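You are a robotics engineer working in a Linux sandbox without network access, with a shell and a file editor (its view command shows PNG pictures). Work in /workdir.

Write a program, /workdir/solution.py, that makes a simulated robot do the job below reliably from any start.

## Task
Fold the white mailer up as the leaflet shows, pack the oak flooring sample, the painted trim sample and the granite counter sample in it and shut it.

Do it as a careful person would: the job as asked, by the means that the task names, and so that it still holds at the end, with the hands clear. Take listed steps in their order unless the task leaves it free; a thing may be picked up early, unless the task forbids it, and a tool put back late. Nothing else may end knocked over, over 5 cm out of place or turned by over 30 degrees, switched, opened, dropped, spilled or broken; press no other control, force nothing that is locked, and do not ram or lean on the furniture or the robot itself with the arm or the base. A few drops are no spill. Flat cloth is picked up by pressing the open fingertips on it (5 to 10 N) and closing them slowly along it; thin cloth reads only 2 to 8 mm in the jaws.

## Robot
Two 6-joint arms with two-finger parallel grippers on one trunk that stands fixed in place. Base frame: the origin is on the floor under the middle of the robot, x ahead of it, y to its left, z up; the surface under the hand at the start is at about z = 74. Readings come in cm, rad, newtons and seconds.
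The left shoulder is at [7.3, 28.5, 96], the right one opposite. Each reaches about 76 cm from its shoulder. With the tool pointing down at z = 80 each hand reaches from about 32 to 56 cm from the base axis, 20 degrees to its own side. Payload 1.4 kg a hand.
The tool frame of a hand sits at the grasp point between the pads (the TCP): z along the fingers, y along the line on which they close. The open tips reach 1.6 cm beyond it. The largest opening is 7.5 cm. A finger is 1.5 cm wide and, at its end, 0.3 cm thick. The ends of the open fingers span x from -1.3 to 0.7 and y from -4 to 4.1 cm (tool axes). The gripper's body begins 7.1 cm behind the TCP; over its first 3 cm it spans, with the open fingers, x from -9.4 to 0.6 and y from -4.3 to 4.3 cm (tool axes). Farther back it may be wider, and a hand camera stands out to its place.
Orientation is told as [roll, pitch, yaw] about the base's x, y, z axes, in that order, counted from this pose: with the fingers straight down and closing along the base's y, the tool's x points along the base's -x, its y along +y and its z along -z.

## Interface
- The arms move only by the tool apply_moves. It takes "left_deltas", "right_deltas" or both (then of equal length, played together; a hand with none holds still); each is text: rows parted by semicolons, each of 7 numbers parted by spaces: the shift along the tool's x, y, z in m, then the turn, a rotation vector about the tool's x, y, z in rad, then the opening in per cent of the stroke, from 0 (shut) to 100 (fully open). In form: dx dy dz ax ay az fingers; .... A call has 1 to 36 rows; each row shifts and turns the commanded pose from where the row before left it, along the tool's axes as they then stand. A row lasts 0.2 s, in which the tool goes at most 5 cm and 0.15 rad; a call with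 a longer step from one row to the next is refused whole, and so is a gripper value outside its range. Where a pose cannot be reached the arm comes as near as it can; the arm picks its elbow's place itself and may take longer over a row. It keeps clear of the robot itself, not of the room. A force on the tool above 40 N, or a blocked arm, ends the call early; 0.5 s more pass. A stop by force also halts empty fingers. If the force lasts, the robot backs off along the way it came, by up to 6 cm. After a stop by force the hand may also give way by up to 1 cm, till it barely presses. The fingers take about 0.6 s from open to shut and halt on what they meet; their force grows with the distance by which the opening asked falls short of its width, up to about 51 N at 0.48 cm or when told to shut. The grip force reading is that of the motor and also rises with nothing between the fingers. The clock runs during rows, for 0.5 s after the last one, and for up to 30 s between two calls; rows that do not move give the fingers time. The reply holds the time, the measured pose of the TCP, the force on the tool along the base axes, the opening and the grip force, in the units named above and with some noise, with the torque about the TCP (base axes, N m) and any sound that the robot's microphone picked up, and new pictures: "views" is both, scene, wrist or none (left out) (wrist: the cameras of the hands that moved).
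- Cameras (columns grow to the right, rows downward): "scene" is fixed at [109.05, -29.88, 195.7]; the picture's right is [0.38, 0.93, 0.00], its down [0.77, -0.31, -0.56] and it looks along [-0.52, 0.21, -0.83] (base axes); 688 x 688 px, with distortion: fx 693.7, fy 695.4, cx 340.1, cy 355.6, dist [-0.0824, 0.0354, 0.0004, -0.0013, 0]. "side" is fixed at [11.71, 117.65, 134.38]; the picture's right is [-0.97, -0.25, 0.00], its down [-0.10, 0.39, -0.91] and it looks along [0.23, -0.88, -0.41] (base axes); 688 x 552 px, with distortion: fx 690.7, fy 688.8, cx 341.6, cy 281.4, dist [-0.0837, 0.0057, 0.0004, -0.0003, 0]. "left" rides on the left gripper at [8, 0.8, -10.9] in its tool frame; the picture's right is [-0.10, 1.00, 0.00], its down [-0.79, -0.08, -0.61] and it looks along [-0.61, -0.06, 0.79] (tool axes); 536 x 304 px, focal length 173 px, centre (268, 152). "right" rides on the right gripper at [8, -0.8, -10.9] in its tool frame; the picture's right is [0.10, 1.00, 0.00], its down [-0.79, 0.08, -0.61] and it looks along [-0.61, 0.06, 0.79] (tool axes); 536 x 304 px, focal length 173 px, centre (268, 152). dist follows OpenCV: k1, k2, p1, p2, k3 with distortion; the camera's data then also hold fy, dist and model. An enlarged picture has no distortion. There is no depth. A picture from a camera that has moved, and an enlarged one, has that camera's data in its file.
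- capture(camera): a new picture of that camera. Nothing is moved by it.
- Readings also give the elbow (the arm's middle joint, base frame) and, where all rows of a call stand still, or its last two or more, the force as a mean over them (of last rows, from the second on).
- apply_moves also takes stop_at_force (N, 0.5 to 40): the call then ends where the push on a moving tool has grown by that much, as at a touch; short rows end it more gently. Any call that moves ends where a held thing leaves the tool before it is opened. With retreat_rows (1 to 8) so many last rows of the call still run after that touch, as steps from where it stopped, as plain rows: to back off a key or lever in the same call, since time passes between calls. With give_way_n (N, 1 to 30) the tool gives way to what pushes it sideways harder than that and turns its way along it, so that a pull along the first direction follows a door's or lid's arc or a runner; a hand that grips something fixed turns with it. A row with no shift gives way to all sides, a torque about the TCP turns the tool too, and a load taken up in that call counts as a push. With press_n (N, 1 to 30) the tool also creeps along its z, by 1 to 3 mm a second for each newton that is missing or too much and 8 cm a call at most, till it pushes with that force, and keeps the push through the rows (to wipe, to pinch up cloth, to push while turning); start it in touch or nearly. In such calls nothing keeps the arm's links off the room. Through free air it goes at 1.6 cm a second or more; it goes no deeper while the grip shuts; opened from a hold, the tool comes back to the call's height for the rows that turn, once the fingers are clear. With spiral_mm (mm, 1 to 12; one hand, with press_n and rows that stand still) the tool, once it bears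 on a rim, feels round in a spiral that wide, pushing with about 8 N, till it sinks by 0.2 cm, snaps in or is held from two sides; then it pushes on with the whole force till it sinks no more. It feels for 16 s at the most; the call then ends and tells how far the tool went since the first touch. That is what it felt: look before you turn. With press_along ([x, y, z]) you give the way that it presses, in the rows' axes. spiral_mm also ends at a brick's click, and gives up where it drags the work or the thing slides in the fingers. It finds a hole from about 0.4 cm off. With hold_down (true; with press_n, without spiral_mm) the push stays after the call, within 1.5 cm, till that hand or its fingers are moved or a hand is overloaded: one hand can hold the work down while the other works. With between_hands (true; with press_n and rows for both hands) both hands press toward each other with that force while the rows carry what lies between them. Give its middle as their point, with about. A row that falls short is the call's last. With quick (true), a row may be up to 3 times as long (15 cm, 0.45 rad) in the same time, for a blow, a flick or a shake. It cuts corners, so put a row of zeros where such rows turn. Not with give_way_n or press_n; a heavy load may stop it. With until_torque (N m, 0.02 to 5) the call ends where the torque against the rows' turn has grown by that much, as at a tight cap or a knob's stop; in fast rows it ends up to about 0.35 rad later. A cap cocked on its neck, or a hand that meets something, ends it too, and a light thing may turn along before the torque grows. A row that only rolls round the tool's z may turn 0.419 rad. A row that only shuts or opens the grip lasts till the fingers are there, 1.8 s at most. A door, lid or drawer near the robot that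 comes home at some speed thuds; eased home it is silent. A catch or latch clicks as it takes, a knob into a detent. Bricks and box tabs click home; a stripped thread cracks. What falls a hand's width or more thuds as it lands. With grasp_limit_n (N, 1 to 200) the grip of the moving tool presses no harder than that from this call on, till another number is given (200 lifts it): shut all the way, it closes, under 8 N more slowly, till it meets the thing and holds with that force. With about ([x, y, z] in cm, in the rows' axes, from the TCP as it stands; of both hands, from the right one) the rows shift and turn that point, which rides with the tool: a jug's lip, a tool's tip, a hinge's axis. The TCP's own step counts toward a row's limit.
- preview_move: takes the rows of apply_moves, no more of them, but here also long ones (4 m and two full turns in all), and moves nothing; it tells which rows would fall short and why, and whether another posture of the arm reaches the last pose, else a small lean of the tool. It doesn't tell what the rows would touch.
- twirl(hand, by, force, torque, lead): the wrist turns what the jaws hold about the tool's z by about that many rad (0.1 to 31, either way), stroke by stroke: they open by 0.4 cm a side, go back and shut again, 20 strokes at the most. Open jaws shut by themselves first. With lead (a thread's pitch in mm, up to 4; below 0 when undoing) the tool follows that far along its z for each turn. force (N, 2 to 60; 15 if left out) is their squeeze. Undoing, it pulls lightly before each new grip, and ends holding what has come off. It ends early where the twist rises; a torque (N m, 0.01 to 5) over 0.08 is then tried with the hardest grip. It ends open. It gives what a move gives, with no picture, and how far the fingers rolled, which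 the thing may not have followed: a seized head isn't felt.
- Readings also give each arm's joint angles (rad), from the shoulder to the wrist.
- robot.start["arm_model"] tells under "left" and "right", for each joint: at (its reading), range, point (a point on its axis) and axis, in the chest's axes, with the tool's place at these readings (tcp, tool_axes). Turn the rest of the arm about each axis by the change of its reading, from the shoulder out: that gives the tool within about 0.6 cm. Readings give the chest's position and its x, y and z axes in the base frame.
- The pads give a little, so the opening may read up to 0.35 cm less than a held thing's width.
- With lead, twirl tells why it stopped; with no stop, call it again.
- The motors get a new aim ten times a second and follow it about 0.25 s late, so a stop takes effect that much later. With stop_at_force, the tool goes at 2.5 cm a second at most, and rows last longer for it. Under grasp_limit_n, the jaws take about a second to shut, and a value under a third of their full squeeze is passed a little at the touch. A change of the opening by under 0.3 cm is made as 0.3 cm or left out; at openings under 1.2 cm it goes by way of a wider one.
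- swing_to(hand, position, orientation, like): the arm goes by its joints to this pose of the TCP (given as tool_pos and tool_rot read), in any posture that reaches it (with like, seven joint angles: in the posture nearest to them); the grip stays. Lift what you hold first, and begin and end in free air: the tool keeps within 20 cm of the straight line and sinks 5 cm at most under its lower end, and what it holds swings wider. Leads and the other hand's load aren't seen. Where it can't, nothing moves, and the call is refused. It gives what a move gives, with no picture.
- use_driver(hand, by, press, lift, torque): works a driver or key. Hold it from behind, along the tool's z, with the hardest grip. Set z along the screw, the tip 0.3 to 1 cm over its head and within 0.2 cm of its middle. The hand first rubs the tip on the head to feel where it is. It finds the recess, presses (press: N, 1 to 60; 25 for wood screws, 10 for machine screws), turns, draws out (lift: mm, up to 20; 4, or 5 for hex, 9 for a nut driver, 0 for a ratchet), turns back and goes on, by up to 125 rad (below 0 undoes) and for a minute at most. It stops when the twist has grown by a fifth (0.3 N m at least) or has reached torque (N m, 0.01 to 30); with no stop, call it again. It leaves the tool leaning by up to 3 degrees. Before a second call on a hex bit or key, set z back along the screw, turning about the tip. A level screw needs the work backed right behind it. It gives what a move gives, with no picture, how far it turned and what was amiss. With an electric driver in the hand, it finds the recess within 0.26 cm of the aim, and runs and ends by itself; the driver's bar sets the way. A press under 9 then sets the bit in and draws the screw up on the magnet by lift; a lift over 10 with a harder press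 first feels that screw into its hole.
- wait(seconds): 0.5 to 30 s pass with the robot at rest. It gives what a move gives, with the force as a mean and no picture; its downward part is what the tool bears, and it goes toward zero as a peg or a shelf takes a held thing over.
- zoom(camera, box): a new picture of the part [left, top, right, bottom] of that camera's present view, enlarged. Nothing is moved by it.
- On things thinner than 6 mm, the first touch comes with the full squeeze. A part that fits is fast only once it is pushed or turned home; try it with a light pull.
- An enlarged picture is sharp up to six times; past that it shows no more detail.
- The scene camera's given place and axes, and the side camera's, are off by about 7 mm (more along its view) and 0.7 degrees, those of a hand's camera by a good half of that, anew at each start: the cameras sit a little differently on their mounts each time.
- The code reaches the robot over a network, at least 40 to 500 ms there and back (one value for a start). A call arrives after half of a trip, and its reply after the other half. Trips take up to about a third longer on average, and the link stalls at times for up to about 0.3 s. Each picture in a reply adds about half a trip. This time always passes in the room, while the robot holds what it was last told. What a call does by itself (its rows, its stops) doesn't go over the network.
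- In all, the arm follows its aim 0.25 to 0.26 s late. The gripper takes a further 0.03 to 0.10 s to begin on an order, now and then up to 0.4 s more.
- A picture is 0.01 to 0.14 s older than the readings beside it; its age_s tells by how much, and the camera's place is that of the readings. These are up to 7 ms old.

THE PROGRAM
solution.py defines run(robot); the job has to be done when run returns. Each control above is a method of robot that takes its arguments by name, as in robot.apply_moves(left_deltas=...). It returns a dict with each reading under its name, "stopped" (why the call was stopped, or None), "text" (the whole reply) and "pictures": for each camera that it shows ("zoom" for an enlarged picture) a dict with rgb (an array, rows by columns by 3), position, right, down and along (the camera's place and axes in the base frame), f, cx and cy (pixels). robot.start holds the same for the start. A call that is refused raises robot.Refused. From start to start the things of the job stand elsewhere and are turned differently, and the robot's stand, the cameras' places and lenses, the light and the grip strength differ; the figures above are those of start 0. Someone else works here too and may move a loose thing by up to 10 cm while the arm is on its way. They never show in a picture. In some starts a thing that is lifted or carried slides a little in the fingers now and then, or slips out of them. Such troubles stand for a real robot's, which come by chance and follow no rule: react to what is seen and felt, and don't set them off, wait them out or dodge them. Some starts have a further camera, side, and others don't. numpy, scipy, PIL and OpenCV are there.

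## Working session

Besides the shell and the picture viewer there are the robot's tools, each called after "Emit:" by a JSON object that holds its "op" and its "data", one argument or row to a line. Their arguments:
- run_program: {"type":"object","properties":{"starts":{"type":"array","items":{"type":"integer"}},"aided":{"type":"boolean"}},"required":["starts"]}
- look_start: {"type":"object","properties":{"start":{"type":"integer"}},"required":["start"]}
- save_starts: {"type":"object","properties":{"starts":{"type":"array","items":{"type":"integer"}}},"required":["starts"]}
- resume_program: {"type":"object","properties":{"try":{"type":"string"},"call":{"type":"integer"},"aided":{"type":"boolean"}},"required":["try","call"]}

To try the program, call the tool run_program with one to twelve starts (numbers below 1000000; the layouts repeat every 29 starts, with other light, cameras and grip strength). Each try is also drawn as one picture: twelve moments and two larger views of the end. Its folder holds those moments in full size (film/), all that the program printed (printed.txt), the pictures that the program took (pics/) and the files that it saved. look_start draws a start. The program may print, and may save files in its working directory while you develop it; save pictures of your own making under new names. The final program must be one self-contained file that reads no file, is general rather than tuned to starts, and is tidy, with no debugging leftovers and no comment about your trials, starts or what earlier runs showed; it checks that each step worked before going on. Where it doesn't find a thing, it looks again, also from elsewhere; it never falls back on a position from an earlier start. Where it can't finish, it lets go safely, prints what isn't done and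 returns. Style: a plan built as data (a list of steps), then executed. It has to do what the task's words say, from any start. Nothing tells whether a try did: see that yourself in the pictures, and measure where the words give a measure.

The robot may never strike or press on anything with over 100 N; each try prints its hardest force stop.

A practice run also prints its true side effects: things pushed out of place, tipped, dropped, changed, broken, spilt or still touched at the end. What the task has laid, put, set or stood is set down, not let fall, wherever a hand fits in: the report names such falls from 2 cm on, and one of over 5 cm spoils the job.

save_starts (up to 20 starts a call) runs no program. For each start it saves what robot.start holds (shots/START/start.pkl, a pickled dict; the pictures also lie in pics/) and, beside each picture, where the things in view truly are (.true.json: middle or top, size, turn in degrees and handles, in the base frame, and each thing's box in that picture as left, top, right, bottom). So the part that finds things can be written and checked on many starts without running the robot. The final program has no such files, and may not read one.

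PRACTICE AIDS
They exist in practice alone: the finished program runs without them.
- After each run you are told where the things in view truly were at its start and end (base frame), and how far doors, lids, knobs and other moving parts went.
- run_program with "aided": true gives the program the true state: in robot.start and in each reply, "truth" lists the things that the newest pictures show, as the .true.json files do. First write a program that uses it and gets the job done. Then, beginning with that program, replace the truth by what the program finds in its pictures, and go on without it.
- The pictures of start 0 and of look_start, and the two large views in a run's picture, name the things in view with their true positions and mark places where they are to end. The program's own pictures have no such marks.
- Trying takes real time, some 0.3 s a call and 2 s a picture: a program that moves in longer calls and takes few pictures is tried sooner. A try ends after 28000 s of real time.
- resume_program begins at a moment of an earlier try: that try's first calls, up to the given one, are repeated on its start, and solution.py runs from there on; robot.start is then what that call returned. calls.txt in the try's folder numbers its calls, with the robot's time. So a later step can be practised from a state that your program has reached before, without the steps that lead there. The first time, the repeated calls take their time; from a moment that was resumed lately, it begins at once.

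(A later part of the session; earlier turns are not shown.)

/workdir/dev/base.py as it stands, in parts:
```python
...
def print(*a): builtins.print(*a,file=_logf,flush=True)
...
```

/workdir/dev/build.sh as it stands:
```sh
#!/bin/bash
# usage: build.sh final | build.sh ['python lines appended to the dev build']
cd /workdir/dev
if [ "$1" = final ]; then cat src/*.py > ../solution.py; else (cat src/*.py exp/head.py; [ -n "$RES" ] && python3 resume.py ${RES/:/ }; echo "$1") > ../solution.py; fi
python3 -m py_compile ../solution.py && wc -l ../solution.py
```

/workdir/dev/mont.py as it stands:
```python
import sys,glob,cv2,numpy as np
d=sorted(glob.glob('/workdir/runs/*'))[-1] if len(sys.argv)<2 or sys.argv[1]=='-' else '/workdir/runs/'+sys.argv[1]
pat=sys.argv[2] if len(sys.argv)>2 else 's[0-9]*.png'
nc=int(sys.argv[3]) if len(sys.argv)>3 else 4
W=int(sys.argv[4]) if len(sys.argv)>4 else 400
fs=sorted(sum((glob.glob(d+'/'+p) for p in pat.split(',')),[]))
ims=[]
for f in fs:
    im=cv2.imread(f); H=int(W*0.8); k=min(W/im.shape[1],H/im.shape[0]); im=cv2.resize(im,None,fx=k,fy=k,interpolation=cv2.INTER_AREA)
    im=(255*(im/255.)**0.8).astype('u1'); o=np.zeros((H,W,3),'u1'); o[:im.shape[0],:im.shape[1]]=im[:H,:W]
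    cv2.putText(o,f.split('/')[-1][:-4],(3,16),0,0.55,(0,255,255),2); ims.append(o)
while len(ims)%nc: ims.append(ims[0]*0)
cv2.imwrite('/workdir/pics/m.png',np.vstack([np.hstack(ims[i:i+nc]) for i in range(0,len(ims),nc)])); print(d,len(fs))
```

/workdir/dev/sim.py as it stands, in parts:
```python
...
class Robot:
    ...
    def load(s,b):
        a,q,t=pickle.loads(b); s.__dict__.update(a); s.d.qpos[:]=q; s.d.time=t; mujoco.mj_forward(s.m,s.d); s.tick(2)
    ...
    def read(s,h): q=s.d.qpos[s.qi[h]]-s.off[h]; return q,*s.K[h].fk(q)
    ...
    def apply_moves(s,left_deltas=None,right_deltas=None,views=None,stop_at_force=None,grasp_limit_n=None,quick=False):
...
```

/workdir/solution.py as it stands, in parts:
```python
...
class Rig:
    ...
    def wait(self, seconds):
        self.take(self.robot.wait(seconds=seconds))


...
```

```bash
cd /workdir/dev; sed -n 280,345p ../runs/070_start208/calls.txt | awk '{printf "%s:%s:%s  ", $1,$2,substr($4,1,5)} END{print ""}'; python3 mont.py 070_start208 'pics/3[6-9][0-9]_zoom.png,pics/4[0-2][0-9]_zoom.png,pics/3[6-9][0-9]_left.png,pics/4[0-2][0-9]_left.png' 6 310; grep -h "tuck" ../runs/06[0129]_start*/log.txt | grep "fold_tuck" | grep -o "tuck=[0-9]*([0-9]*)\|tuck=[0-9]*" | sort | uniq -c | tr '\n' ' '
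```

```text
280:449.5:zoom  281:453.6:apply  282:457.0:apply  283:457.4:captu  284:457.9:captu  285:458.4:zoom  286:460.1:apply  287:462.9:apply  288:464.1:apply  289:465.6:apply  290:467.7:apply  291:471.0:apply  292:474.6:apply  293:476.6:apply  294:476.9:captu  295:477.4:captu  296:477.9:zoom  297:481.8:apply  298:486.1:apply  299:486.4:captu  300:486.9:captu  301:487.4:zoom  302:489.1:apply  303:492.1:apply  304:493.5:apply  305:494.9:apply  306:496.9:apply  307:500.0:apply  308:505.5:apply  309:505.8:captu  310:506.3:captu  311:506.8:zoom  312:510.7:apply  313:511.0:captu  314:511.6:captu  315:512.0:zoom  316:514.5:apply  317:515.8:apply  318:517.4:apply  319:518.8:apply  320:520.3:apply  321:522.8:apply  322:525.2:apply  323:526.8:apply  324:527.1:captu  325:527.7:captu  326:528.1:zoom  327:530.8:apply  328:531.1:captu  329:531.6:captu  330:532.0:zoom  331:534.9:apply  332:536.9:apply  333:538.1:apply  334:539.4:apply  335:540.6:apply  336:541.8:apply  337:547.2:apply  338:550.4:apply  339:550.7:captu  340:551.2:captu  341:551.7:zoom  342:554.2:apply  343:554.5:captu  344:555.0:captu  345:555.4:zoom  
/workdir/runs/070_start208 20
      1 tuck=55(55)       1 tuck=69(69)       1 tuck=69(73)       1 tuck=71(72)       1 tuck=71(73)       1 tuck=72(74)       1 tuck=74(78)       1 tuck=76(78)       1 tuck=77(77)       1 tuck=78(80)       1 tuck=79(76)       1 tuck=79(77)       1 tuck=79(79)       1 tuck=79(80)       2 tuck=79(81)       1 tuck=80(78)       2 tuck=80(79)       1 tuck=80(80)       1 tuck=81(78)       1 tuck=81(79)       1 tuck=81(81)       2 tuck=82(78)       1 tuck=82(80)       1 tuck=82(81)       1 tuck=82(82)       1 tuck=82(83)       2 tuck=83(84)       1 tuck=84(74)       2 tuck=84(82)       1 tuck=84(84)       1 tuck=84(85)       2 tuck=85(82)       2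 tuck=85(83)       2 tuck=85(84)       1 tuck=85(85)       1 tuck=86(84)       1 tuck=86(85)       2 tuck=86(86)       1 tuck=87(85) 
```

View /workdir/pics/m.png

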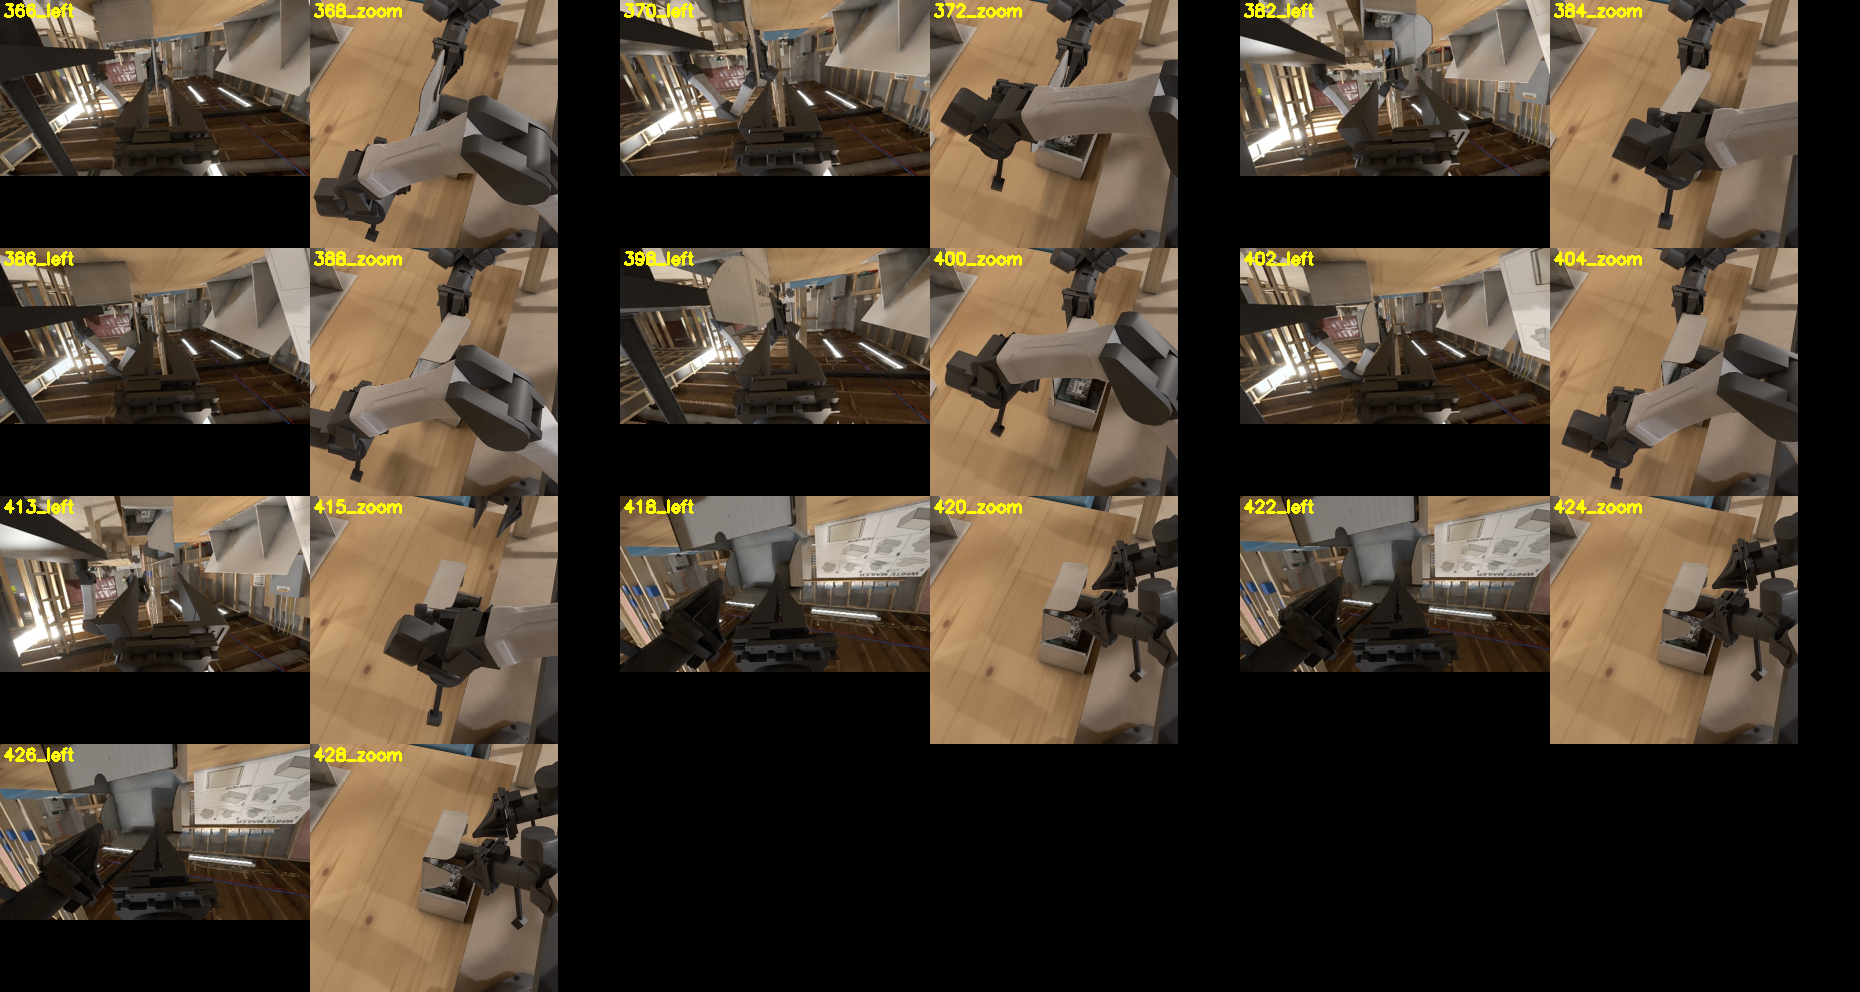

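```bash
cd /workdir/dev; cat > exp/e71.py <<'EOF'
import numpy as np
from scipy.spatial.transform import Rotation
def run(robot):
    def show(tag, r):
        T = {t['name'].replace('white mailer ', ''): t for t in r.get('truth') or []}
        print(tag, 't%.1f' % r['t'], r['left_tool_pos'], r['left_force'], {k: T[k].get('now') for k in ('lid', 'tuck flap', 'back wall', 'front wall', 'left lid wing', 'right lid wing') if k in T}, [T[k]['centre'][2] for k in ('left lid wing', 'lid', 'tuck flap') if k in T], r['stopped'] or '')
        return r
    r = show('start', robot.start)
    def go(dz, rows, hold=0):
        R = Rotation.from_euler('xyz', r['left_tool_rot']).as_matrix() @ np.diag([-1., 1, -1])
        d = R.T @ np.array([0, 0, dz / 100 / rows])
        return robot.apply_moves(left_deltas=';'.join(['%.5f %.5f %.5f 0 0 0 100' % tuple(d)] * rows + ['0 0 0 0 0 0 100'] * hold))
    r = show('down', go(-1.5, 4, 3))
    r = show('hold', go(0, 10))
    for k in range(14):
        r = show('up', go(0.5, 3))
    r = show('wait', robot.wait(seconds=3))
EOF
cp exp/e71.py ../solution.py
```

```text
(no output)
```

Emit:
{"op": "resume_program", "data": {
  "try": "070_start208",
  "call": 404,
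  "aided": true
}}

```text
start 208: the program ran to its end; ended at 664 s after 17 calls; force stops 0; side effects: none; picture: runs/071_start208/film.png
truly, at the start (base frame, cm): white mailer middle [41.1, -4.9, 74.1], turned -109.0 degrees; oak flooring sample middle [59.5, 29.6, 74.8], turned 101.0 degrees; white mailer inside top [41.5, -5.0, 74.3], turned -109.0 degrees; painted trim sample middle [56.8, -31.6, 74.8], turned 44.0 degrees; granite counter sample middle [40.5, -33.6, 74.8], turned 28.0 degrees; white mailer right inner wall middle [34.4, -24.4, 74.1], turned to 0.0 degrees (shut 90.0, open 0.0); white mailer right wall top middle [35.6, -20.8, 74.1], turned to 0.0 degrees (shut 90.0, open 0.0); white mailer right outer wall middle [36.9, -17.1, 74.1], turned to -0.0 degrees (shut 90.0, open 0.0); white mailer front wall middle [32.7, -2.0, 74.1], turned to -0.0 degrees (shut 90.0, open 0.0); white mailer left front ear middle [36.5, 8.7, 74.1], turned to -0.0 degrees (shut 90.0, open 0.0); white mailer right back ear middle [45.7, -18.6, 74.1], turned to 0.0 degrees (shut 90.0, open 0.0); white mailer right front ear middle [29.1, -12.8, 74.1], turned to -0.0 degrees (shut 90.0, open 0.0); white mailer left outer wall middle [45.4, 7.3, 74.1], turned to -0.0 degrees (shut 90.0, open 0.0); white mailer right lid wing middle [54.3, -20.9, 74.1], turned to 0.0 degrees (shut 90.0, open 0.0); white mailer left wall top middle [46.6, 10.9, 74.1], turned to 0.0 degrees (shut 90.0, open 0.0); white mailer back wall middle [49.6, -7.9, 74.1], turned to -0.0 degrees (shut 90.0, open 0.0)
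truly, at the end (base frame, cm): white mailer middle [38.4, -0.1, 74.1], turned -89.0 degrees; oak flooring sample middle [39.3, -3.3, 75.1], turned 90.0 degrees; white mailer inside top [38.8, -0.1, 74.3], turned -89.0 degrees; painted trim sample middle [40.2, 0.9, 76.7], turned 91.0 degrees; granite counter sample middle [38.8, 0.7, 78.3], turned 93.0 degrees; white mailer tuck flap middle [33.4, -0.2, 80.6], turned to 101.8 degrees (shut 90.0, open 0.0); white mailer left wall top middle [38.2, 8.9, 81.3], turned to 90.1 degrees (shut 90.0, open 0.0); white mailer left lid wing middle [37.8, 8.0, 80.0], turned to 92.6 degrees (shut 90.0, open 0.0); white mailer lid middle [38.5, -0.1, 82.5], turned to 75.0 degrees (shut 90.0, open 0.0); white mailer left front ear middle [35.2, 8.9, 77.6], turned to 89.5 degrees (shut 90.0, open 0.0); white mailer front wall middle [32.9, -0.2, 77.7], turned to 89.5 degrees (shut 90.0, open 0.0); white mailer left inner wall middle [38.2, 8.6, 77.8], turned to 89.4 degrees (shut 90.0, open 0.0); white mailer left outer wall middle [38.2, 9.3, 77.7], turned to 89.6 degrees (shut 90.0, open 0.0); white mailer left back ear middle [41.1, 9.0, 77.5], turned to 89.5 degrees (shut 90.0, open 0.0); white mailer right wall top middle [38.5, -9.1, 81.3], turned to 88.0 degrees (shut 90.0, open 0.0); white mailer back wall middle [43.7, 0.0, 77.7], turned to 91.1 degrees (shut 90.0, open 0.0)
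truly, parts that move: white mailer right inner wall turns from 90 (shut) to 0 (open) degrees: 0 at the start, 0 to 130.7 on the way, 91.3 at the end; white mailer right wall top turns from 90 (shut) to 0 (open) degrees: 0 at the start, 0 to 89.7 on the way, 88 at the end; white mailer right outer wall turns from 90 (shut) to 0 (open) degrees: -0 at the start, -3.8 to 90.4 on the way, 89.6 at the end; white mailer front wall turns from 90 (shut) to 0 (open) degrees: -0 at the start, -0 to 159.2 on the way, 89.5 at the end; white mailer left front ear turns from 90 (shut) to 0 (open) degrees: -0 at the start, -71.2 to 90 on the way, 89.5 at the end; white mailer right back ear turns from 90 (shut) to 0 (open) degrees: 0 at the start, 0 to 91.2 on the way, 89.5 at the end; white mailer right front ear turns from 90 (shut) to 0 (open) degrees: -0 at the start, -71.2 to 90 on the way, 89.5 at the end; white mailer left outer wall turns from 90 (shut) to 0 (open) degrees: -0 at the start, -0 to 90.3 on the way, 89.6 at the end
ight lid wing': 94.5} [79.5, 82.1, 79.7] 
up t643.2 [35.15, 2.89, 84.64] [0.6, 0.1, 4.1] {'lid': 79.8, 'tuck flap': 98.6, 'back wall': 91.1, 'front wall': 89.5, 'left lid wing': 92.6, 'right lid wing': 94.6} [79.5, 82.1, 79.7] 
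up t644.7 [34.95, 3.02, 84.74] [-1.3, 1.3, 3.8] {'lid': 79.8, 'tuck flap': 98.6, 'back wall': 91.1, 'front wall': 89.5, 'left lid wing': 92.6, 'right lid wing': 94.6} [79.5, 82.1, 79.7] 
up t646.0 [34.64, 3.19, 84.91] [0.8, 0.0, 3.5] {'lid': 79.8, 'tuck flap': 98.6, 'back wall': 91.1, 'front wall': 89.5, 'left lid wing': 92.6, 'right lid wing': 94.6} [79.5, 82.1, 79.7] 
up t647.5 [34.23, 3.41, 85.01] [1.2, -0.6, 2.9] {'lid': 79.8, 'tuck flap': 98.6, 'back wall': 91.1, 'front wall': 89.5, 'left lid wing': 92.6, 'right lid wing': 94.6} [79.5, 82.1, 79.7] 
up t648.9 [33.94, 3.63, 85.13] [0.8, -0.1, 2.3] {'lid': 79.8, 'tuck flap': 98.6, 'back wall': 91.1, 'front wall': 89.5, 'left lid wing': 92.6, 'right lid wing': 94.6} [79.5, 82.1, 79.7] 
up t650.3 [33.66, 3.8, 85.21] [1.0, 0.3, 1.5] {'lid': 79.8, 'tuck flap': 98.6, 'back wall': 91.1, 'front wall': 89.5, 'left lid wing': 92.6, 'right lid wing': 94.6} [79.5, 82.1, 79.7] 
up t651.7 [33.36, 4.06, 85.45] [3.9, -2.3, -0.8] {'lid': 79.3, 'tuck flap': 98.9, 'back wall': 91.1, 'front wall': 89.5, 'left lid wing': 92.6, 'right lid wing': 94.6} [79.5, 82.1, 79.8] 
up t653.1 [33.1, 4.22, 85.64] [-0.1, -0.1, -0.5] {'lid': 78.4, 'tuck flap': 99.6, 'back wall': 91.1, 'front wall': 89.5, 'left lid wing': 92.6} [79.6, 82.2, 80.0] 
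up t654.6 [32.83, 4.36, 85.93] [0.2, 0.3, -1.6] {'lid': 77.0, 'tuck flap': 100.5, 'back wall': 91.1, 'front wall': 89.5, 'left lid wing': 92.6} [79.7, 82.3, 80.2] 
up t656.0 [32.63, 4.49, 86.28] [0.2, -0.3, -2.1] {'lid': 75.0, 'tuck flap': 101.8, 'back wall': 91.1, 'front wall': 89.5, 'left lid wing': 92.6} [80.0, 82.5, 80.6] 
up t657.4 [32.59, 4.51, 86.62] [0.7, 0.1, -0.4] {'lid': 75.0, 'tuck flap': 101.8, 'back wall': 91.1, 'front wall': 89.5, 'left lid wing': 92.6} [80.0, 82.5, 80.6] 
up t658.8 [32.51, 4.54, 87.21] [2.1, -1.3, -1.2] {'lid': 75.0, 'tuck flap': 101.8, 'back wall': 91.1, 'front wall': 89.5, 'left lid wing': 92.6} [80.0, 82.5, 80.6] 
up t660.2 [32.61, 4.65, 87.64] [-1.0, 0.2, -2.4] {'lid': 75.0, 'tuck flap': 101.8, 'back wall': 91.1, 'front wall': 89.5, 'left lid wing': 92.6} [80.0, 82.5, 80.6] 
wait t664.0 [32.6, 4.62, 87.65] [0.4, 0.1, -0.2] {'lid': 75.0, 'tuck flap': 101.8, 'back wall': 91.1, 'front wall': 89.5, 'left lid wing': 92.6} [80.0, 82.5, 80.6]
```

```bash
cd /workdir/dev; ./build.sh final; cat ../runs/071_start208/printed.txt | head -4; sed -n 282,350p src/50_steps.py; sed -n 120,215p src/45_samples.py
```

```text
1959 ../solution.py
start t635.4 [34.65, 3.36, 84.76] [0.7, 1.6, 6.7] {'lid': 79.8, 'tuck flap': 98.6, 'back wall': 91.1, 'front wall': 89.5, 'left lid wing': 92.6, 'right lid wing': 94.5} [79.5, 82.1, 79.7] 
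down t637.6 [35.56, 2.66, 84.46] [1.8, 0.6, 7.6] {'lid': 79.8, 'tuck flap': 98.6, 'back wall': 91.1, 'front wall': 89.5, 'left lid wing': 92.6, 'right lid wing': 94.5} [79.5, 82.1, 79.7] 
hold t640.4 [35.56, 2.66, 84.46] [1.2, -0.6, 7.9] {'lid': 79.8, 'tuck flap': 98.6, 'back wall': 91.1, 'front wall': 89.5, 'left lid wing': 92.6, 'right lid wing': 94.5} [79.5, 82.1, 79.7] 
up t641.8 [35.46, 2.74, 84.53] [0.3, -0.3, 4.9] {'lid': 79.8, 'tuck flap': 98.6, 'back wall': 91.1, 'front wall': 89.5, 'left lid wing': 92.6, 'right lid wing': 94.5} [79.5, 82.1, 79.7] 
        if side in self.locked:
            return
        if -side in self.locked:
            self.hold_side(-side)
        else:
            self.raise_back_wall()
            if self.eyes.angle("front wall") > 92 - 1.5 * self.attempt:
                self.true_front_wall()
        if apart(self.eyes.place, self.bench) > 4:
            self.carry((-side,), self.bench + X)
        self.raise_side(side)
        if not self.locked:
            self.swing_back_wall(RIGHT, self.eyes.angle("back wall") + 3.7)
        self.move(side, *(self.scoop_key(side, y, z, 42, bank, gap) for y, z, bank, gap in (
            (4.8, 8.3, 34, 5.8), (4.4, 6.3, 16, 5.4), (5.2, 4.6, 5, 4.4))))
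        self.expect(side, outer_wall=(70, 20), wall_top=(45, 15), inner_wall=(25, 20))
        require(self.tip(side, -1)[2] < 6.8, "the inner wall does not go down between the walls")
        self.look(side, outer_wall=(90, 5), wall_top=(27, 10), inner_wall=(100, 10))
        self.seat_side(side)
        self.look(side, outer_wall=(90, 2), wall_top=(87, 2), inner_wall=(93, 2), front_ear=(90, 2), back_ear=(90, 2))

    def place_box(self, slack=3):
        """Has the open box standing free, where both hands reach it."""
        if apart(self.eyes.place, self.bench) > slack:
            if not self.holds:
                self.hold_side(self.side_of(self.eyes.place))
            self.carry(list(self.holds), self.bench)
        if self.holds:
            self.release(*SIDES)
            self.look()
        require(min(self.eyes.angle("outer wall", side) for side in SIDES) > 75, "a side has come open")

    def lies_in_box(self, name):
        """Whether a sample that has left the jaws over the box is nowhere on the table."""
        return name in self.survey(name) or (np.abs(seen_from(self.eyes.place, self.eyes.samples[name])) < (6, 9)).all()

    def lay_in(self, name):
        grip = self.hover(name, PACKING_LEANS)
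        if grip is None:
            self.shift(name, self.needed_room())
            raise Trouble("the %s lies awkwardly" % name)
        require(apart(self.eyes.place, self.bench) < 4, "the box has been moved")
        beside = grip._replace(place=vec(*placed((-1, 20 * grip.side), self.eyes.place), self.eyes.place[2]))
        self.grasp(name, grip)
        self.convey(name, grip.side, *self.skim(grip, beside))
        self.rig.settle(grip.side)
        self.look()
        require(apart(self.eyes.place, self.bench) < 4, "the box has been moved")
        above, inside = (grip._replace(place=self.eyes.place, bank=bank) for bank in (16, 8))
        beside, gap = beside._replace(bank=16), SAMPLES[name].width + 0.5
        self.convey(name, grip.side, self.grip_key(beside, 9, 0))
        self.over_box = True
        self.convey(name, grip.side, self.grip_key(above, 9, 0), self.grip_key(above, 5, 0, pace=1.8))
        self.set_down(name, inside, CARD + THICKNESS * (len(SAMPLES) - len(self.eyes.samples)), gap)
        self.move(grip.side, self.grip_key(inside, 4.5, gap, pace=2), self.grip_key(above, 6.5, gap, pace=2),
                  self.grip_key(above, 9, gap), self.grip_key(beside, 9, gap))

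    def pack(self, name):
        """Lays a sample in the box, on top of those that are there."""
        self.place_box()
        if not (self.over_box and self.lies_in_box(name)):
            self.over_box = False
            self.lay_in(name)
        self.over_box = False
        del self.eyes.samples[name]

    def on_lid(self, tilt, bend, beyond, y):
        """A point on the tuck, or for `beyond` below 0 on the lid, with the lid tilted forward from upright."""
        angle = tilt + bend * (beyond > 0)
    def parking(self, name, grip, keep_out):
        """The grip with which to put a sample down, near by, where it is out of the way and easy to pack."""
        arm, room = self.arms[grip.side], room_in(self.bare_table(name) & ~keep_out)
        places = corners(np.arange(25, 58, 1.5), grip.side * np.arange(22, 67, 1.5), np.arange(-30, 151, 30) * grip.side)
        rooms = np.array([cells_at(room, placed(rim_points(name, (0, 0, 90)), place)).min() for place in places])
        costs = (np.linalg.norm(places[:, :2] - grip.place[:2], axis=1) + np.abs(places[:, 2] - grip.place[2]) / 20
                 + 12 * np.maximum(0, 2.5 - rooms) + np.maximum(0, np.linalg.norm(places[:, :2] - arm.base[:2], axis=1) - 44))
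        for place in places[np.argsort(costs)[:300]]:
            goal, later = grip._replace(place=place), self.best_grip(name, place + (0, 0, 90), PACKING_LEANS[:1])
            if (later and self.ease_at(name, goal.side, self.grip_key(goal, 0)) > 0.3
                    and self.ease(later.side, self.grip_key(later, 0), self.grip_key(later, 6)) > 1.2):
                return goal
        raise Trouble("there is no room for the " + name)

    def find_sample(self, name, around=13):
        """Looks for a sample where it should be, or else all over the table; tells whether the first look found it."""
        self.eyes.look(name, around)
        found = self.eyes.find_again(name, around)
        if not found:
            self.locate(name)
        return found

    def travel_over_table(self, side, key):
        """Takes one hand to a key beside the mailer, round its standing parts."""
        if self.eyes.rims()[:, 2].max() > TABLE + 9:
            self.rest(10)
        self.travel({side: key}, 7)

    def approach(self, name, side, key):
        """Brings a hand to a key over a sample; tells whether that still lies where it was seen."""
        before = self.eyes.samples[name]
        self.travel_over_table(side, key)
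        if not self.find_sample(name):
            self.travel_over_table(side, key)
        return np.linalg.norm((self.eyes.samples[name] - before) * (1, 1, 0.125)) < 2.5

    def hover(self, name, *choices):
        """Brings a hand over a sample, with one of the first choice of leans that allows a grip; gives the grip or None."""
        def choose():
            return next(filter(None, (self.best_grip(name, self.eyes.samples[name], leans) for leans in choices)), None)

        for _ in range(4):
            grip, before = choose(), self.eyes.samples[name]
            if grip is None:
                return None
            if self.approach(name, grip.side, self.grip_key(grip, 6)):
                return grip._replace(place=grip.place + self.eyes.samples[name] - before)
        raise Trouble("the %s does not stay where it is seen" % name)

    def grasp(self, name, grip):
        self.move(grip.side, self.grip_key(grip, 3), self.grip_key(grip, 0, pace=1.2), *[self.grip_key(grip, 0, 0)] * 3, grasp_limit_n=60)
        self.check_load(name, grip.side)
        self.way_back = [(grip.side, self.arms[grip.side].key)]

    def check_load(self, name, side):
        require(abs(self.arms[side].gap - SAMPLES[name].width) < 0.7, "the %s is not in the jaws" % name)

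    def convey(self, name, side, *keys):
        self.move(side, *keys, carrying=True)
        self.check_load(name, side)
        self.way_back += [(side, key) for key in keys]

    def skim(self, grip, goal):
        """Keys that take a sample to above another place, just high enough to clear the others.

        Where the straight way brings the hand near the robot's beam or the mailer, it swerves, or turns late or early.
        """
        def path(swerve, powers):
            places = grip.place + (goal.place - grip.place) * shares ** powers + grip.side * swerve * sin(180 * shares) * Y
            return [self.grip_key(grip._replace(place=place), 2.3, 0) for place in places]

        def lack(keys):
            rooms = vec(*(min(self.ease(grip.side, key), clearance(key, standing) - 1.5) for key in keys))
            return np.square(np.maximum(0, 1.8 - rooms)).sum()

        shares, standing = np.linspace(0, 1, 3 + int(apart(grip.place, goal.place) / 3))[:, None], self.standing_rims()
        ways = [(swerve, powers) for swerve in (0, 4, 8) for powers in vec((1, 1, 1), (1, 1, 2.5), (0.4, 1, 1), (0.4, 1, 2), (1, 1, 0.45))]
        return [self.grip_key(grip, 2.3, 0, pace=1.2), *path(*min(ways, key=lambda way: way[0] / 8 + lack(path(*way))))]

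    def set_down(self, name, grip, height, gap):
        """Lowers the sample till it bears on what is at that height, and opens the jaws."""
        low = self.grip_key(grip, height, 0, pace=0.6)
        self.convey(name, grip.side, self.grip_key(grip, height + 1, 0, pace=1.8))
        for force in (3, 6):
            self.convey(name, grip.side, low, low._replace(push=-force * Z))
            rest = (self.arms[grip.side].pose()[0] - low.position)[2]
            if rest < 0.5:
                break
        require(height + rest < 4.8, "the %s does not go down" % name)
        self.way_back = []
        self.move(grip.side, *[self.grip_key(grip, height + max(0, rest), gap)] * 4)

    def put_back(self):
        """Takes a sample that is still in the jaws back to where it came from."""
        keys, self.way_back = self.way_back, []
        if keys and self.arms[keys[0][0]].gap > 4:
```

```bash
cd /workdir/dev; sed -n 225,312p ../runs/070_start208/calls.txt | awk '{printf "%s:%s:%s  ", $1,$2,substr($4,1,5)} END{print ""}'; ls ../runs/070_start208/pics | grep png | awk -F_ '$1>=280 && $1<=366' | tr '\n' ' '; python3 mont.py 070_start208 'pics/29[0-9]_*.png,pics/3[0-3][0-9]_*.png' 6 310
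```

```text
225:372.0:captu  226:372.4:zoom  227:374.2:apply  228:377.0:apply  229:378.4:apply  230:379.9:apply  231:381.9:apply  232:385.3:apply  233:389.2:apply  234:392.1:apply  235:392.4:captu  236:392.9:captu  237:393.4:zoom  238:394.6:previ  239:396.6:apply  240:396.9:previ  241:399.0:apply  242:399.3:captu  243:399.8:captu  244:400.2:zoom  245:403.4:apply  246:403.7:captu  247:404.2:captu  248:404.7:zoom  249:408.8:apply  250:411.2:apply  251:411.6:captu  252:412.0:captu  253:412.4:zoom  254:415.1:apply  255:415.4:captu  256:415.8:captu  257:416.3:zoom  258:420.5:apply  259:423.3:apply  260:423.6:captu  261:424.1:captu  262:424.6:zoom  263:428.6:apply  264:429.0:previ  265:431.0:apply  266:431.3:previ  267:433.5:apply  268:433.8:captu  269:434.3:captu  270:434.8:zoom  271:437.8:apply  272:440.6:apply  273:440.9:captu  274:441.4:captu  275:441.9:zoom  276:445.2:apply  277:448.1:apply  278:448.4:captu  279:449.1:captu  280:449.5:zoom  281:453.6:apply  282:457.0:apply  283:457.4:captu  284:457.9:captu  285:458.4:zoom  286:460.1:apply  287:462.9:apply  288:464.1:apply  289:465.6:apply  290:467.7:apply  291:471.0:apply  292:474.6:apply  293:476.6:apply  294:476.9:captu  295:477.4:captu  296:477.9:zoom  297:481.8:apply  298:486.1:apply  299:486.4:captu  300:486.9:captu  301:487.4:zoom  302:489.1:apply  303:492.1:apply  304:493.5:apply  305:494.9:apply  306:496.9:apply  307:500.0:apply  308:505.5:apply  309:505.8:captu  310:506.3:captu  311:506.8:zoom  312:510.7:apply  
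280_right.png 281_zoom.png 284_left.png 285_right.png 286_zoom.png 289_left.png 290_right.png 291_zoom.png 293_left.png 294_right.png 295_zoom.png 298_left.png 299_right.png 300_zoom.png 307_left.png 308_right.png 309_zoom.png 312_left.png 313_right.png 314_zoom.png 317_left.png 318_right.png 319_zoom.png 323_left.png 324_right.png 325_zoom.png 334_left.png 335_right.png 336_zoom.png 340_left.png 341_right.png 342_zoom.png 351_left.png 352_right.png 353_zoom.png 355_left.png 356_right.png 357_zoom.png 366_left.png /workdir/runs/070_start208 23
```

View /workdir/pics/m.png

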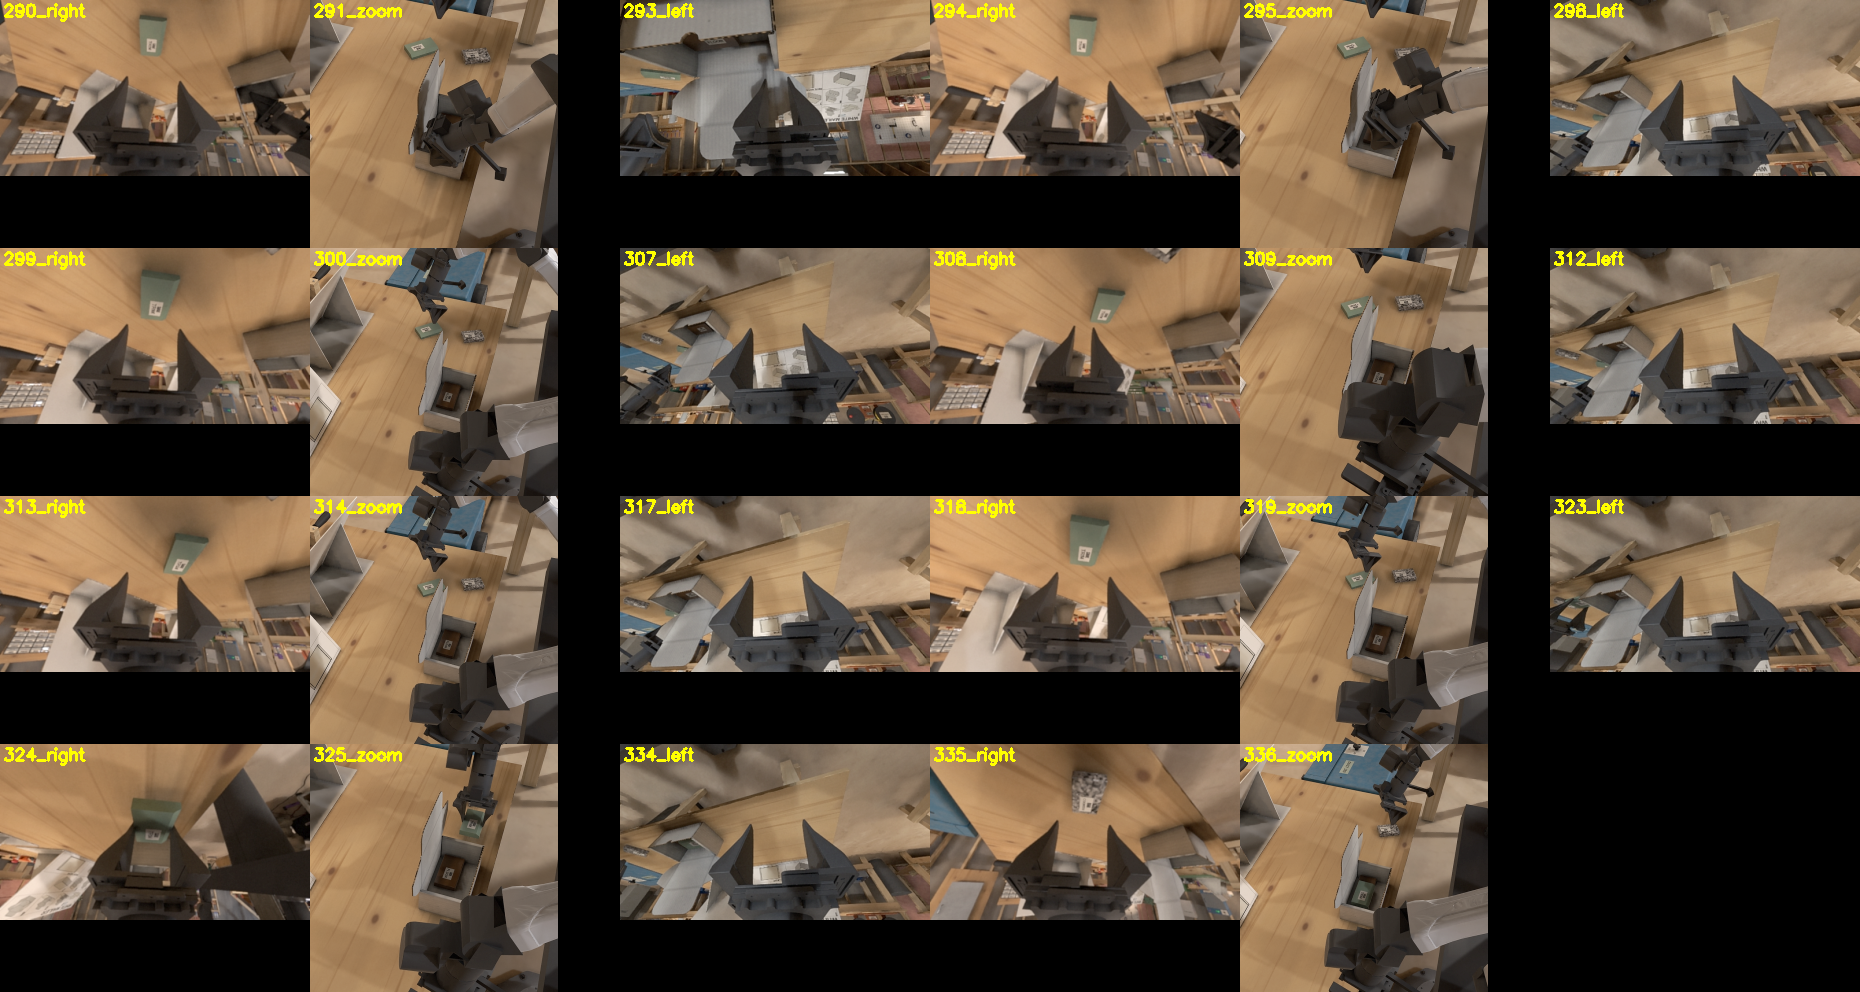

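```bash
cd /workdir/dev; python3 mont.py 070_start208 'pics/2[4-8][0-9]_left.png,pics/2[4-8][0-9]_zoom.png' 6 310; sed -n 180,226p ../runs/070_start208/calls.txt | awk '{printf "%s:%s:%s  ", $1,$2,substr($4,1,5)} END{print ""}'
```

```text
/workdir/runs/070_start208 15
180:297.5:captu  181:298.0:captu  182:298.4:zoom  183:301.6:apply  184:306.2:apply  185:306.5:captu  186:307.0:captu  187:307.4:zoom  188:314.8:apply  189:315.1:captu  190:315.5:captu  191:316.0:zoom  192:320.9:apply  193:321.2:captu  194:321.8:captu  195:322.2:zoom  196:325.1:apply  197:325.4:captu  198:325.9:captu  199:326.3:zoom  200:328.7:apply  201:329.1:previ  202:331.5:apply  203:334.7:apply  204:336.5:apply  205:338.9:apply  206:341.1:apply  207:344.2:apply  208:348.0:apply  209:348.3:captu  210:348.8:captu  211:349.2:zoom  212:352.1:apply  213:354.7:apply  214:355.1:captu  215:355.5:captu  216:356.0:zoom  217:359.3:apply  218:362.8:apply  219:363.1:captu  220:363.6:captu  221:364.1:zoom  222:367.9:apply  223:371.2:apply  224:371.5:captu  225:372.0:captu  226:372.4:zoom  
```

View /workdir/pics/m.png

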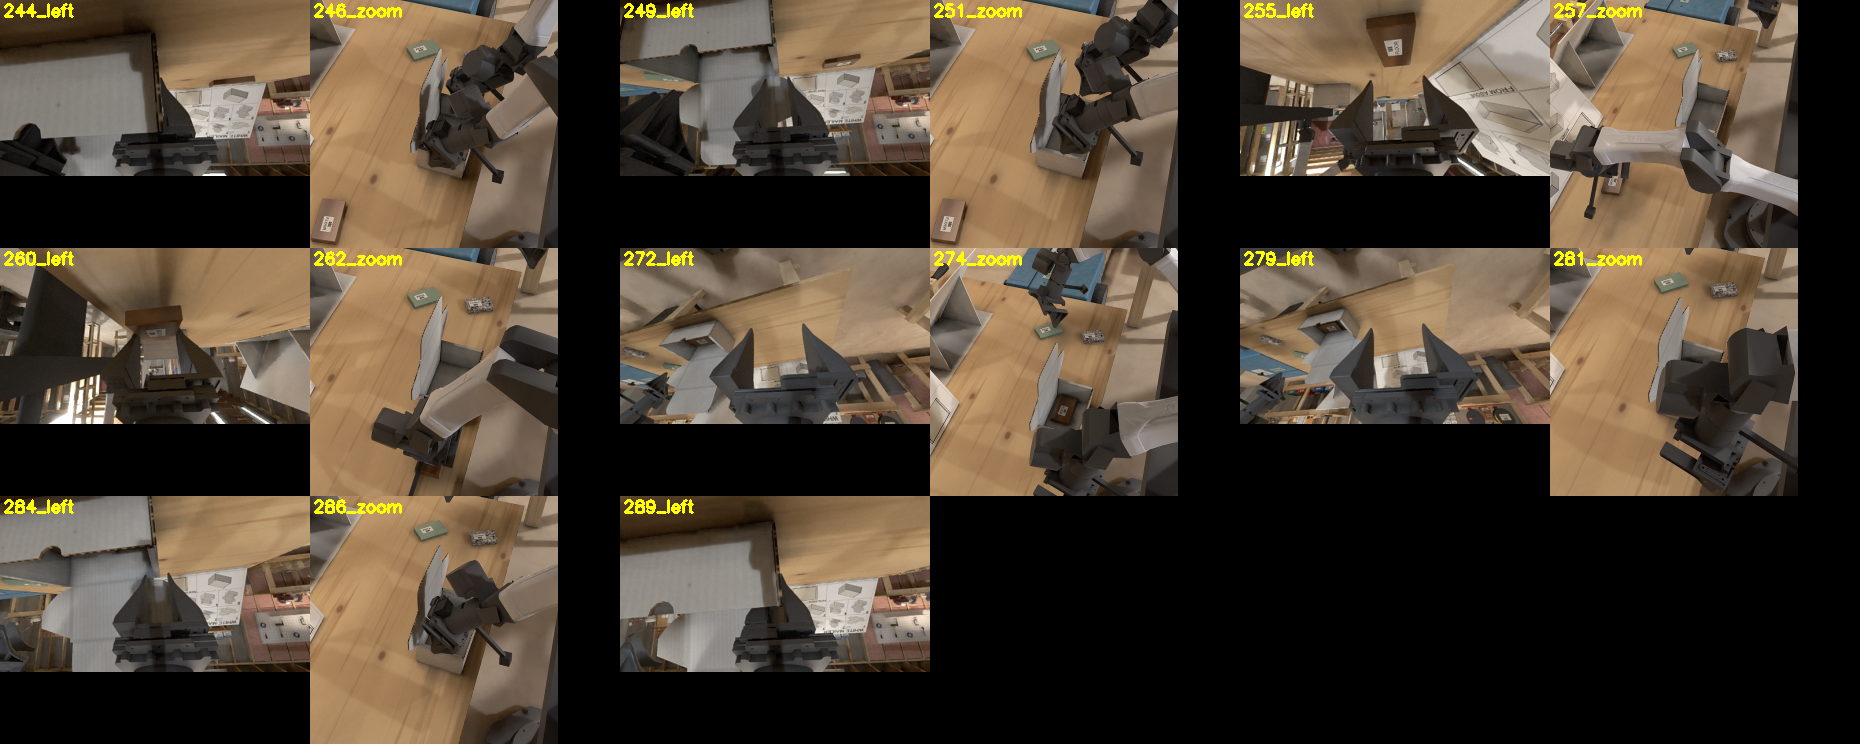

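```bash
cd /workdir/dev; cat > jumps.py <<'EOF'
import pickle,glob,sys,numpy as np,re
for d in sorted(glob.glob('/workdir/runs/0[3-6][0-9]_start*')):
    if int(d.split('/')[-1][:3])<38: continue
    try: rec,_=pickle.load(open(d+'/rec.pkl','rb'))
    except Exception as e: continue
    steps=[(int(m[2]),m[1]) for m in re.finditer(r'== (.*?) call (\d+)',open(d+'/log.txt').read())]
    last={}; hands=[]
    for n,(name,kw,r) in enumerate(rec):
        if 'left_tool_pos' in r: hands.append((n,np.array(r['left_tool_pos']),np.array(r['right_tool_pos']),r['left_gripper_width'],r['right_gripper_width']))
        T={t['name']:t for t in r.get('truth') or []}
        for k in ('white mailer','oak flooring sample','painted trim sample','granite counter sample'):
            if k in T:
                c=np.array(T[k]['centre'])
                if k in last and np.linalg.norm(c[:2]-last[k][1][:2])>2.5:
                    n0,c0=last[k]; H=[h for h in hands if n0-1<=h[0]<=n]
                    shut=min([min(h[3],h[4]) for h in H] or [9])
                    step=[s for c_,s in steps if c_<n][-1:] 
                    if k=='white mailer' and step and re.match('pack|fold the tuck|fold the wings|shut',step[0]) :
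                        inside={q[:3]:np.round(np.array(T[q]['centre'])-c,1).tolist() for q in ('oak flooring sample','painted trim sample','granite counter sample') if q in T and np.linalg.norm((np.array(T[q]['centre'])-c)[:2])<10}
                        print(d.split('/')[-1],n0,n,step[0][:24],np.round(c-c0,1),'dyaw %.0f'%(T[k]['yaw']-last['yaw']),'gap %.1f'%shut,inside)
                last[k]=(n,c)
                if k=='white mailer': last['yaw']=T[k]['yaw']
EOF
timeout 500 python3 jumps.py | head -50
```

```text
039_start23 328 329 fold the tuck attempt 2 [ 2.2 -1.3  0.1] dyaw -4 gap 0.6 {'oak': [-0.2, 0.4, 0.9], 'pai': [0.4, 1.7, 2.5], 'gra': [0.1, 0.8, 4.1]}
041_start17 67 68 shut the lid [-3.  0.  0.] dyaw 1 gap 3.4 {'oak': [1.2, -0.1, 1.0], 'pai': [1.3, -0.3, 2.6], 'gra': [1.2, -0.2, 4.2]}
057_start150 239 240 pack the oak flooring sa [ 0.   3.3 -0.1] dyaw -2 gap 5.3 {'oak': [1.0, -0.5, 1.0]}
060_start165 280 281 pack the painted trim sa [-3.3  1.   0. ] dyaw -23 gap 5.3 {'oak': [0.8, -0.7, 1.0]}
060_start165 297 298 pack the painted trim sa [ 2.8 -1.4  0.1] dyaw 20 gap 0.9 {'oak': [0.7, -0.3, 0.9]}
060_start165 311 312 pack the painted trim sa [-3.6  0.4  0. ] dyaw -28 gap 5.3 {'oak': [0.3, -0.6, 1.0]}
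060_start165 328 329 pack the painted trim sa [ 3.9 -0.3  0.1] dyaw 30 gap 0.9 {'oak': [0.4, -0.4, 1.0]}
060_start165 342 343 pack the painted trim sa [-3.8  0.5  0. ] dyaw -29 gap 5.3 {'oak': [0.1, -0.6, 1.0]}
060_start165 359 360 pack the painted trim sa [ 3.7 -0.6  0.1] dyaw 29 gap 0.9 {'oak': [0.3, -0.4, 1.0]}
060_start165 373 374 pack the painted trim sa [-3.7  0.5  0. ] dyaw -28 gap 5.3 {'oak': [-0.1, -0.5, 1.0]}
060_start165 390 391 pack the painted trim sa [ 3.5 -0.5  0.1] dyaw 29 gap 0.9 {'oak': [0.1, -0.5, 0.9]}
060_start165 404 405 pack the painted trim sa [-3.7  0.3  0. ] dyaw -29 gap 5.3 {'oak': [-0.4, -0.4, 1.0]}
061_start179 238 239 pack the oak flooring sa [ 0.   3.9 -0.1] dyaw -2 gap 5.3 {'oak': [1.1, -0.7, 1.0]}
061_start179 256 257 pack the painted trim sa [ 0.3 -3.5  0. ] dyaw 3 gap 0.9 {'oak': [0.9, -0.6, 1.0]}
```

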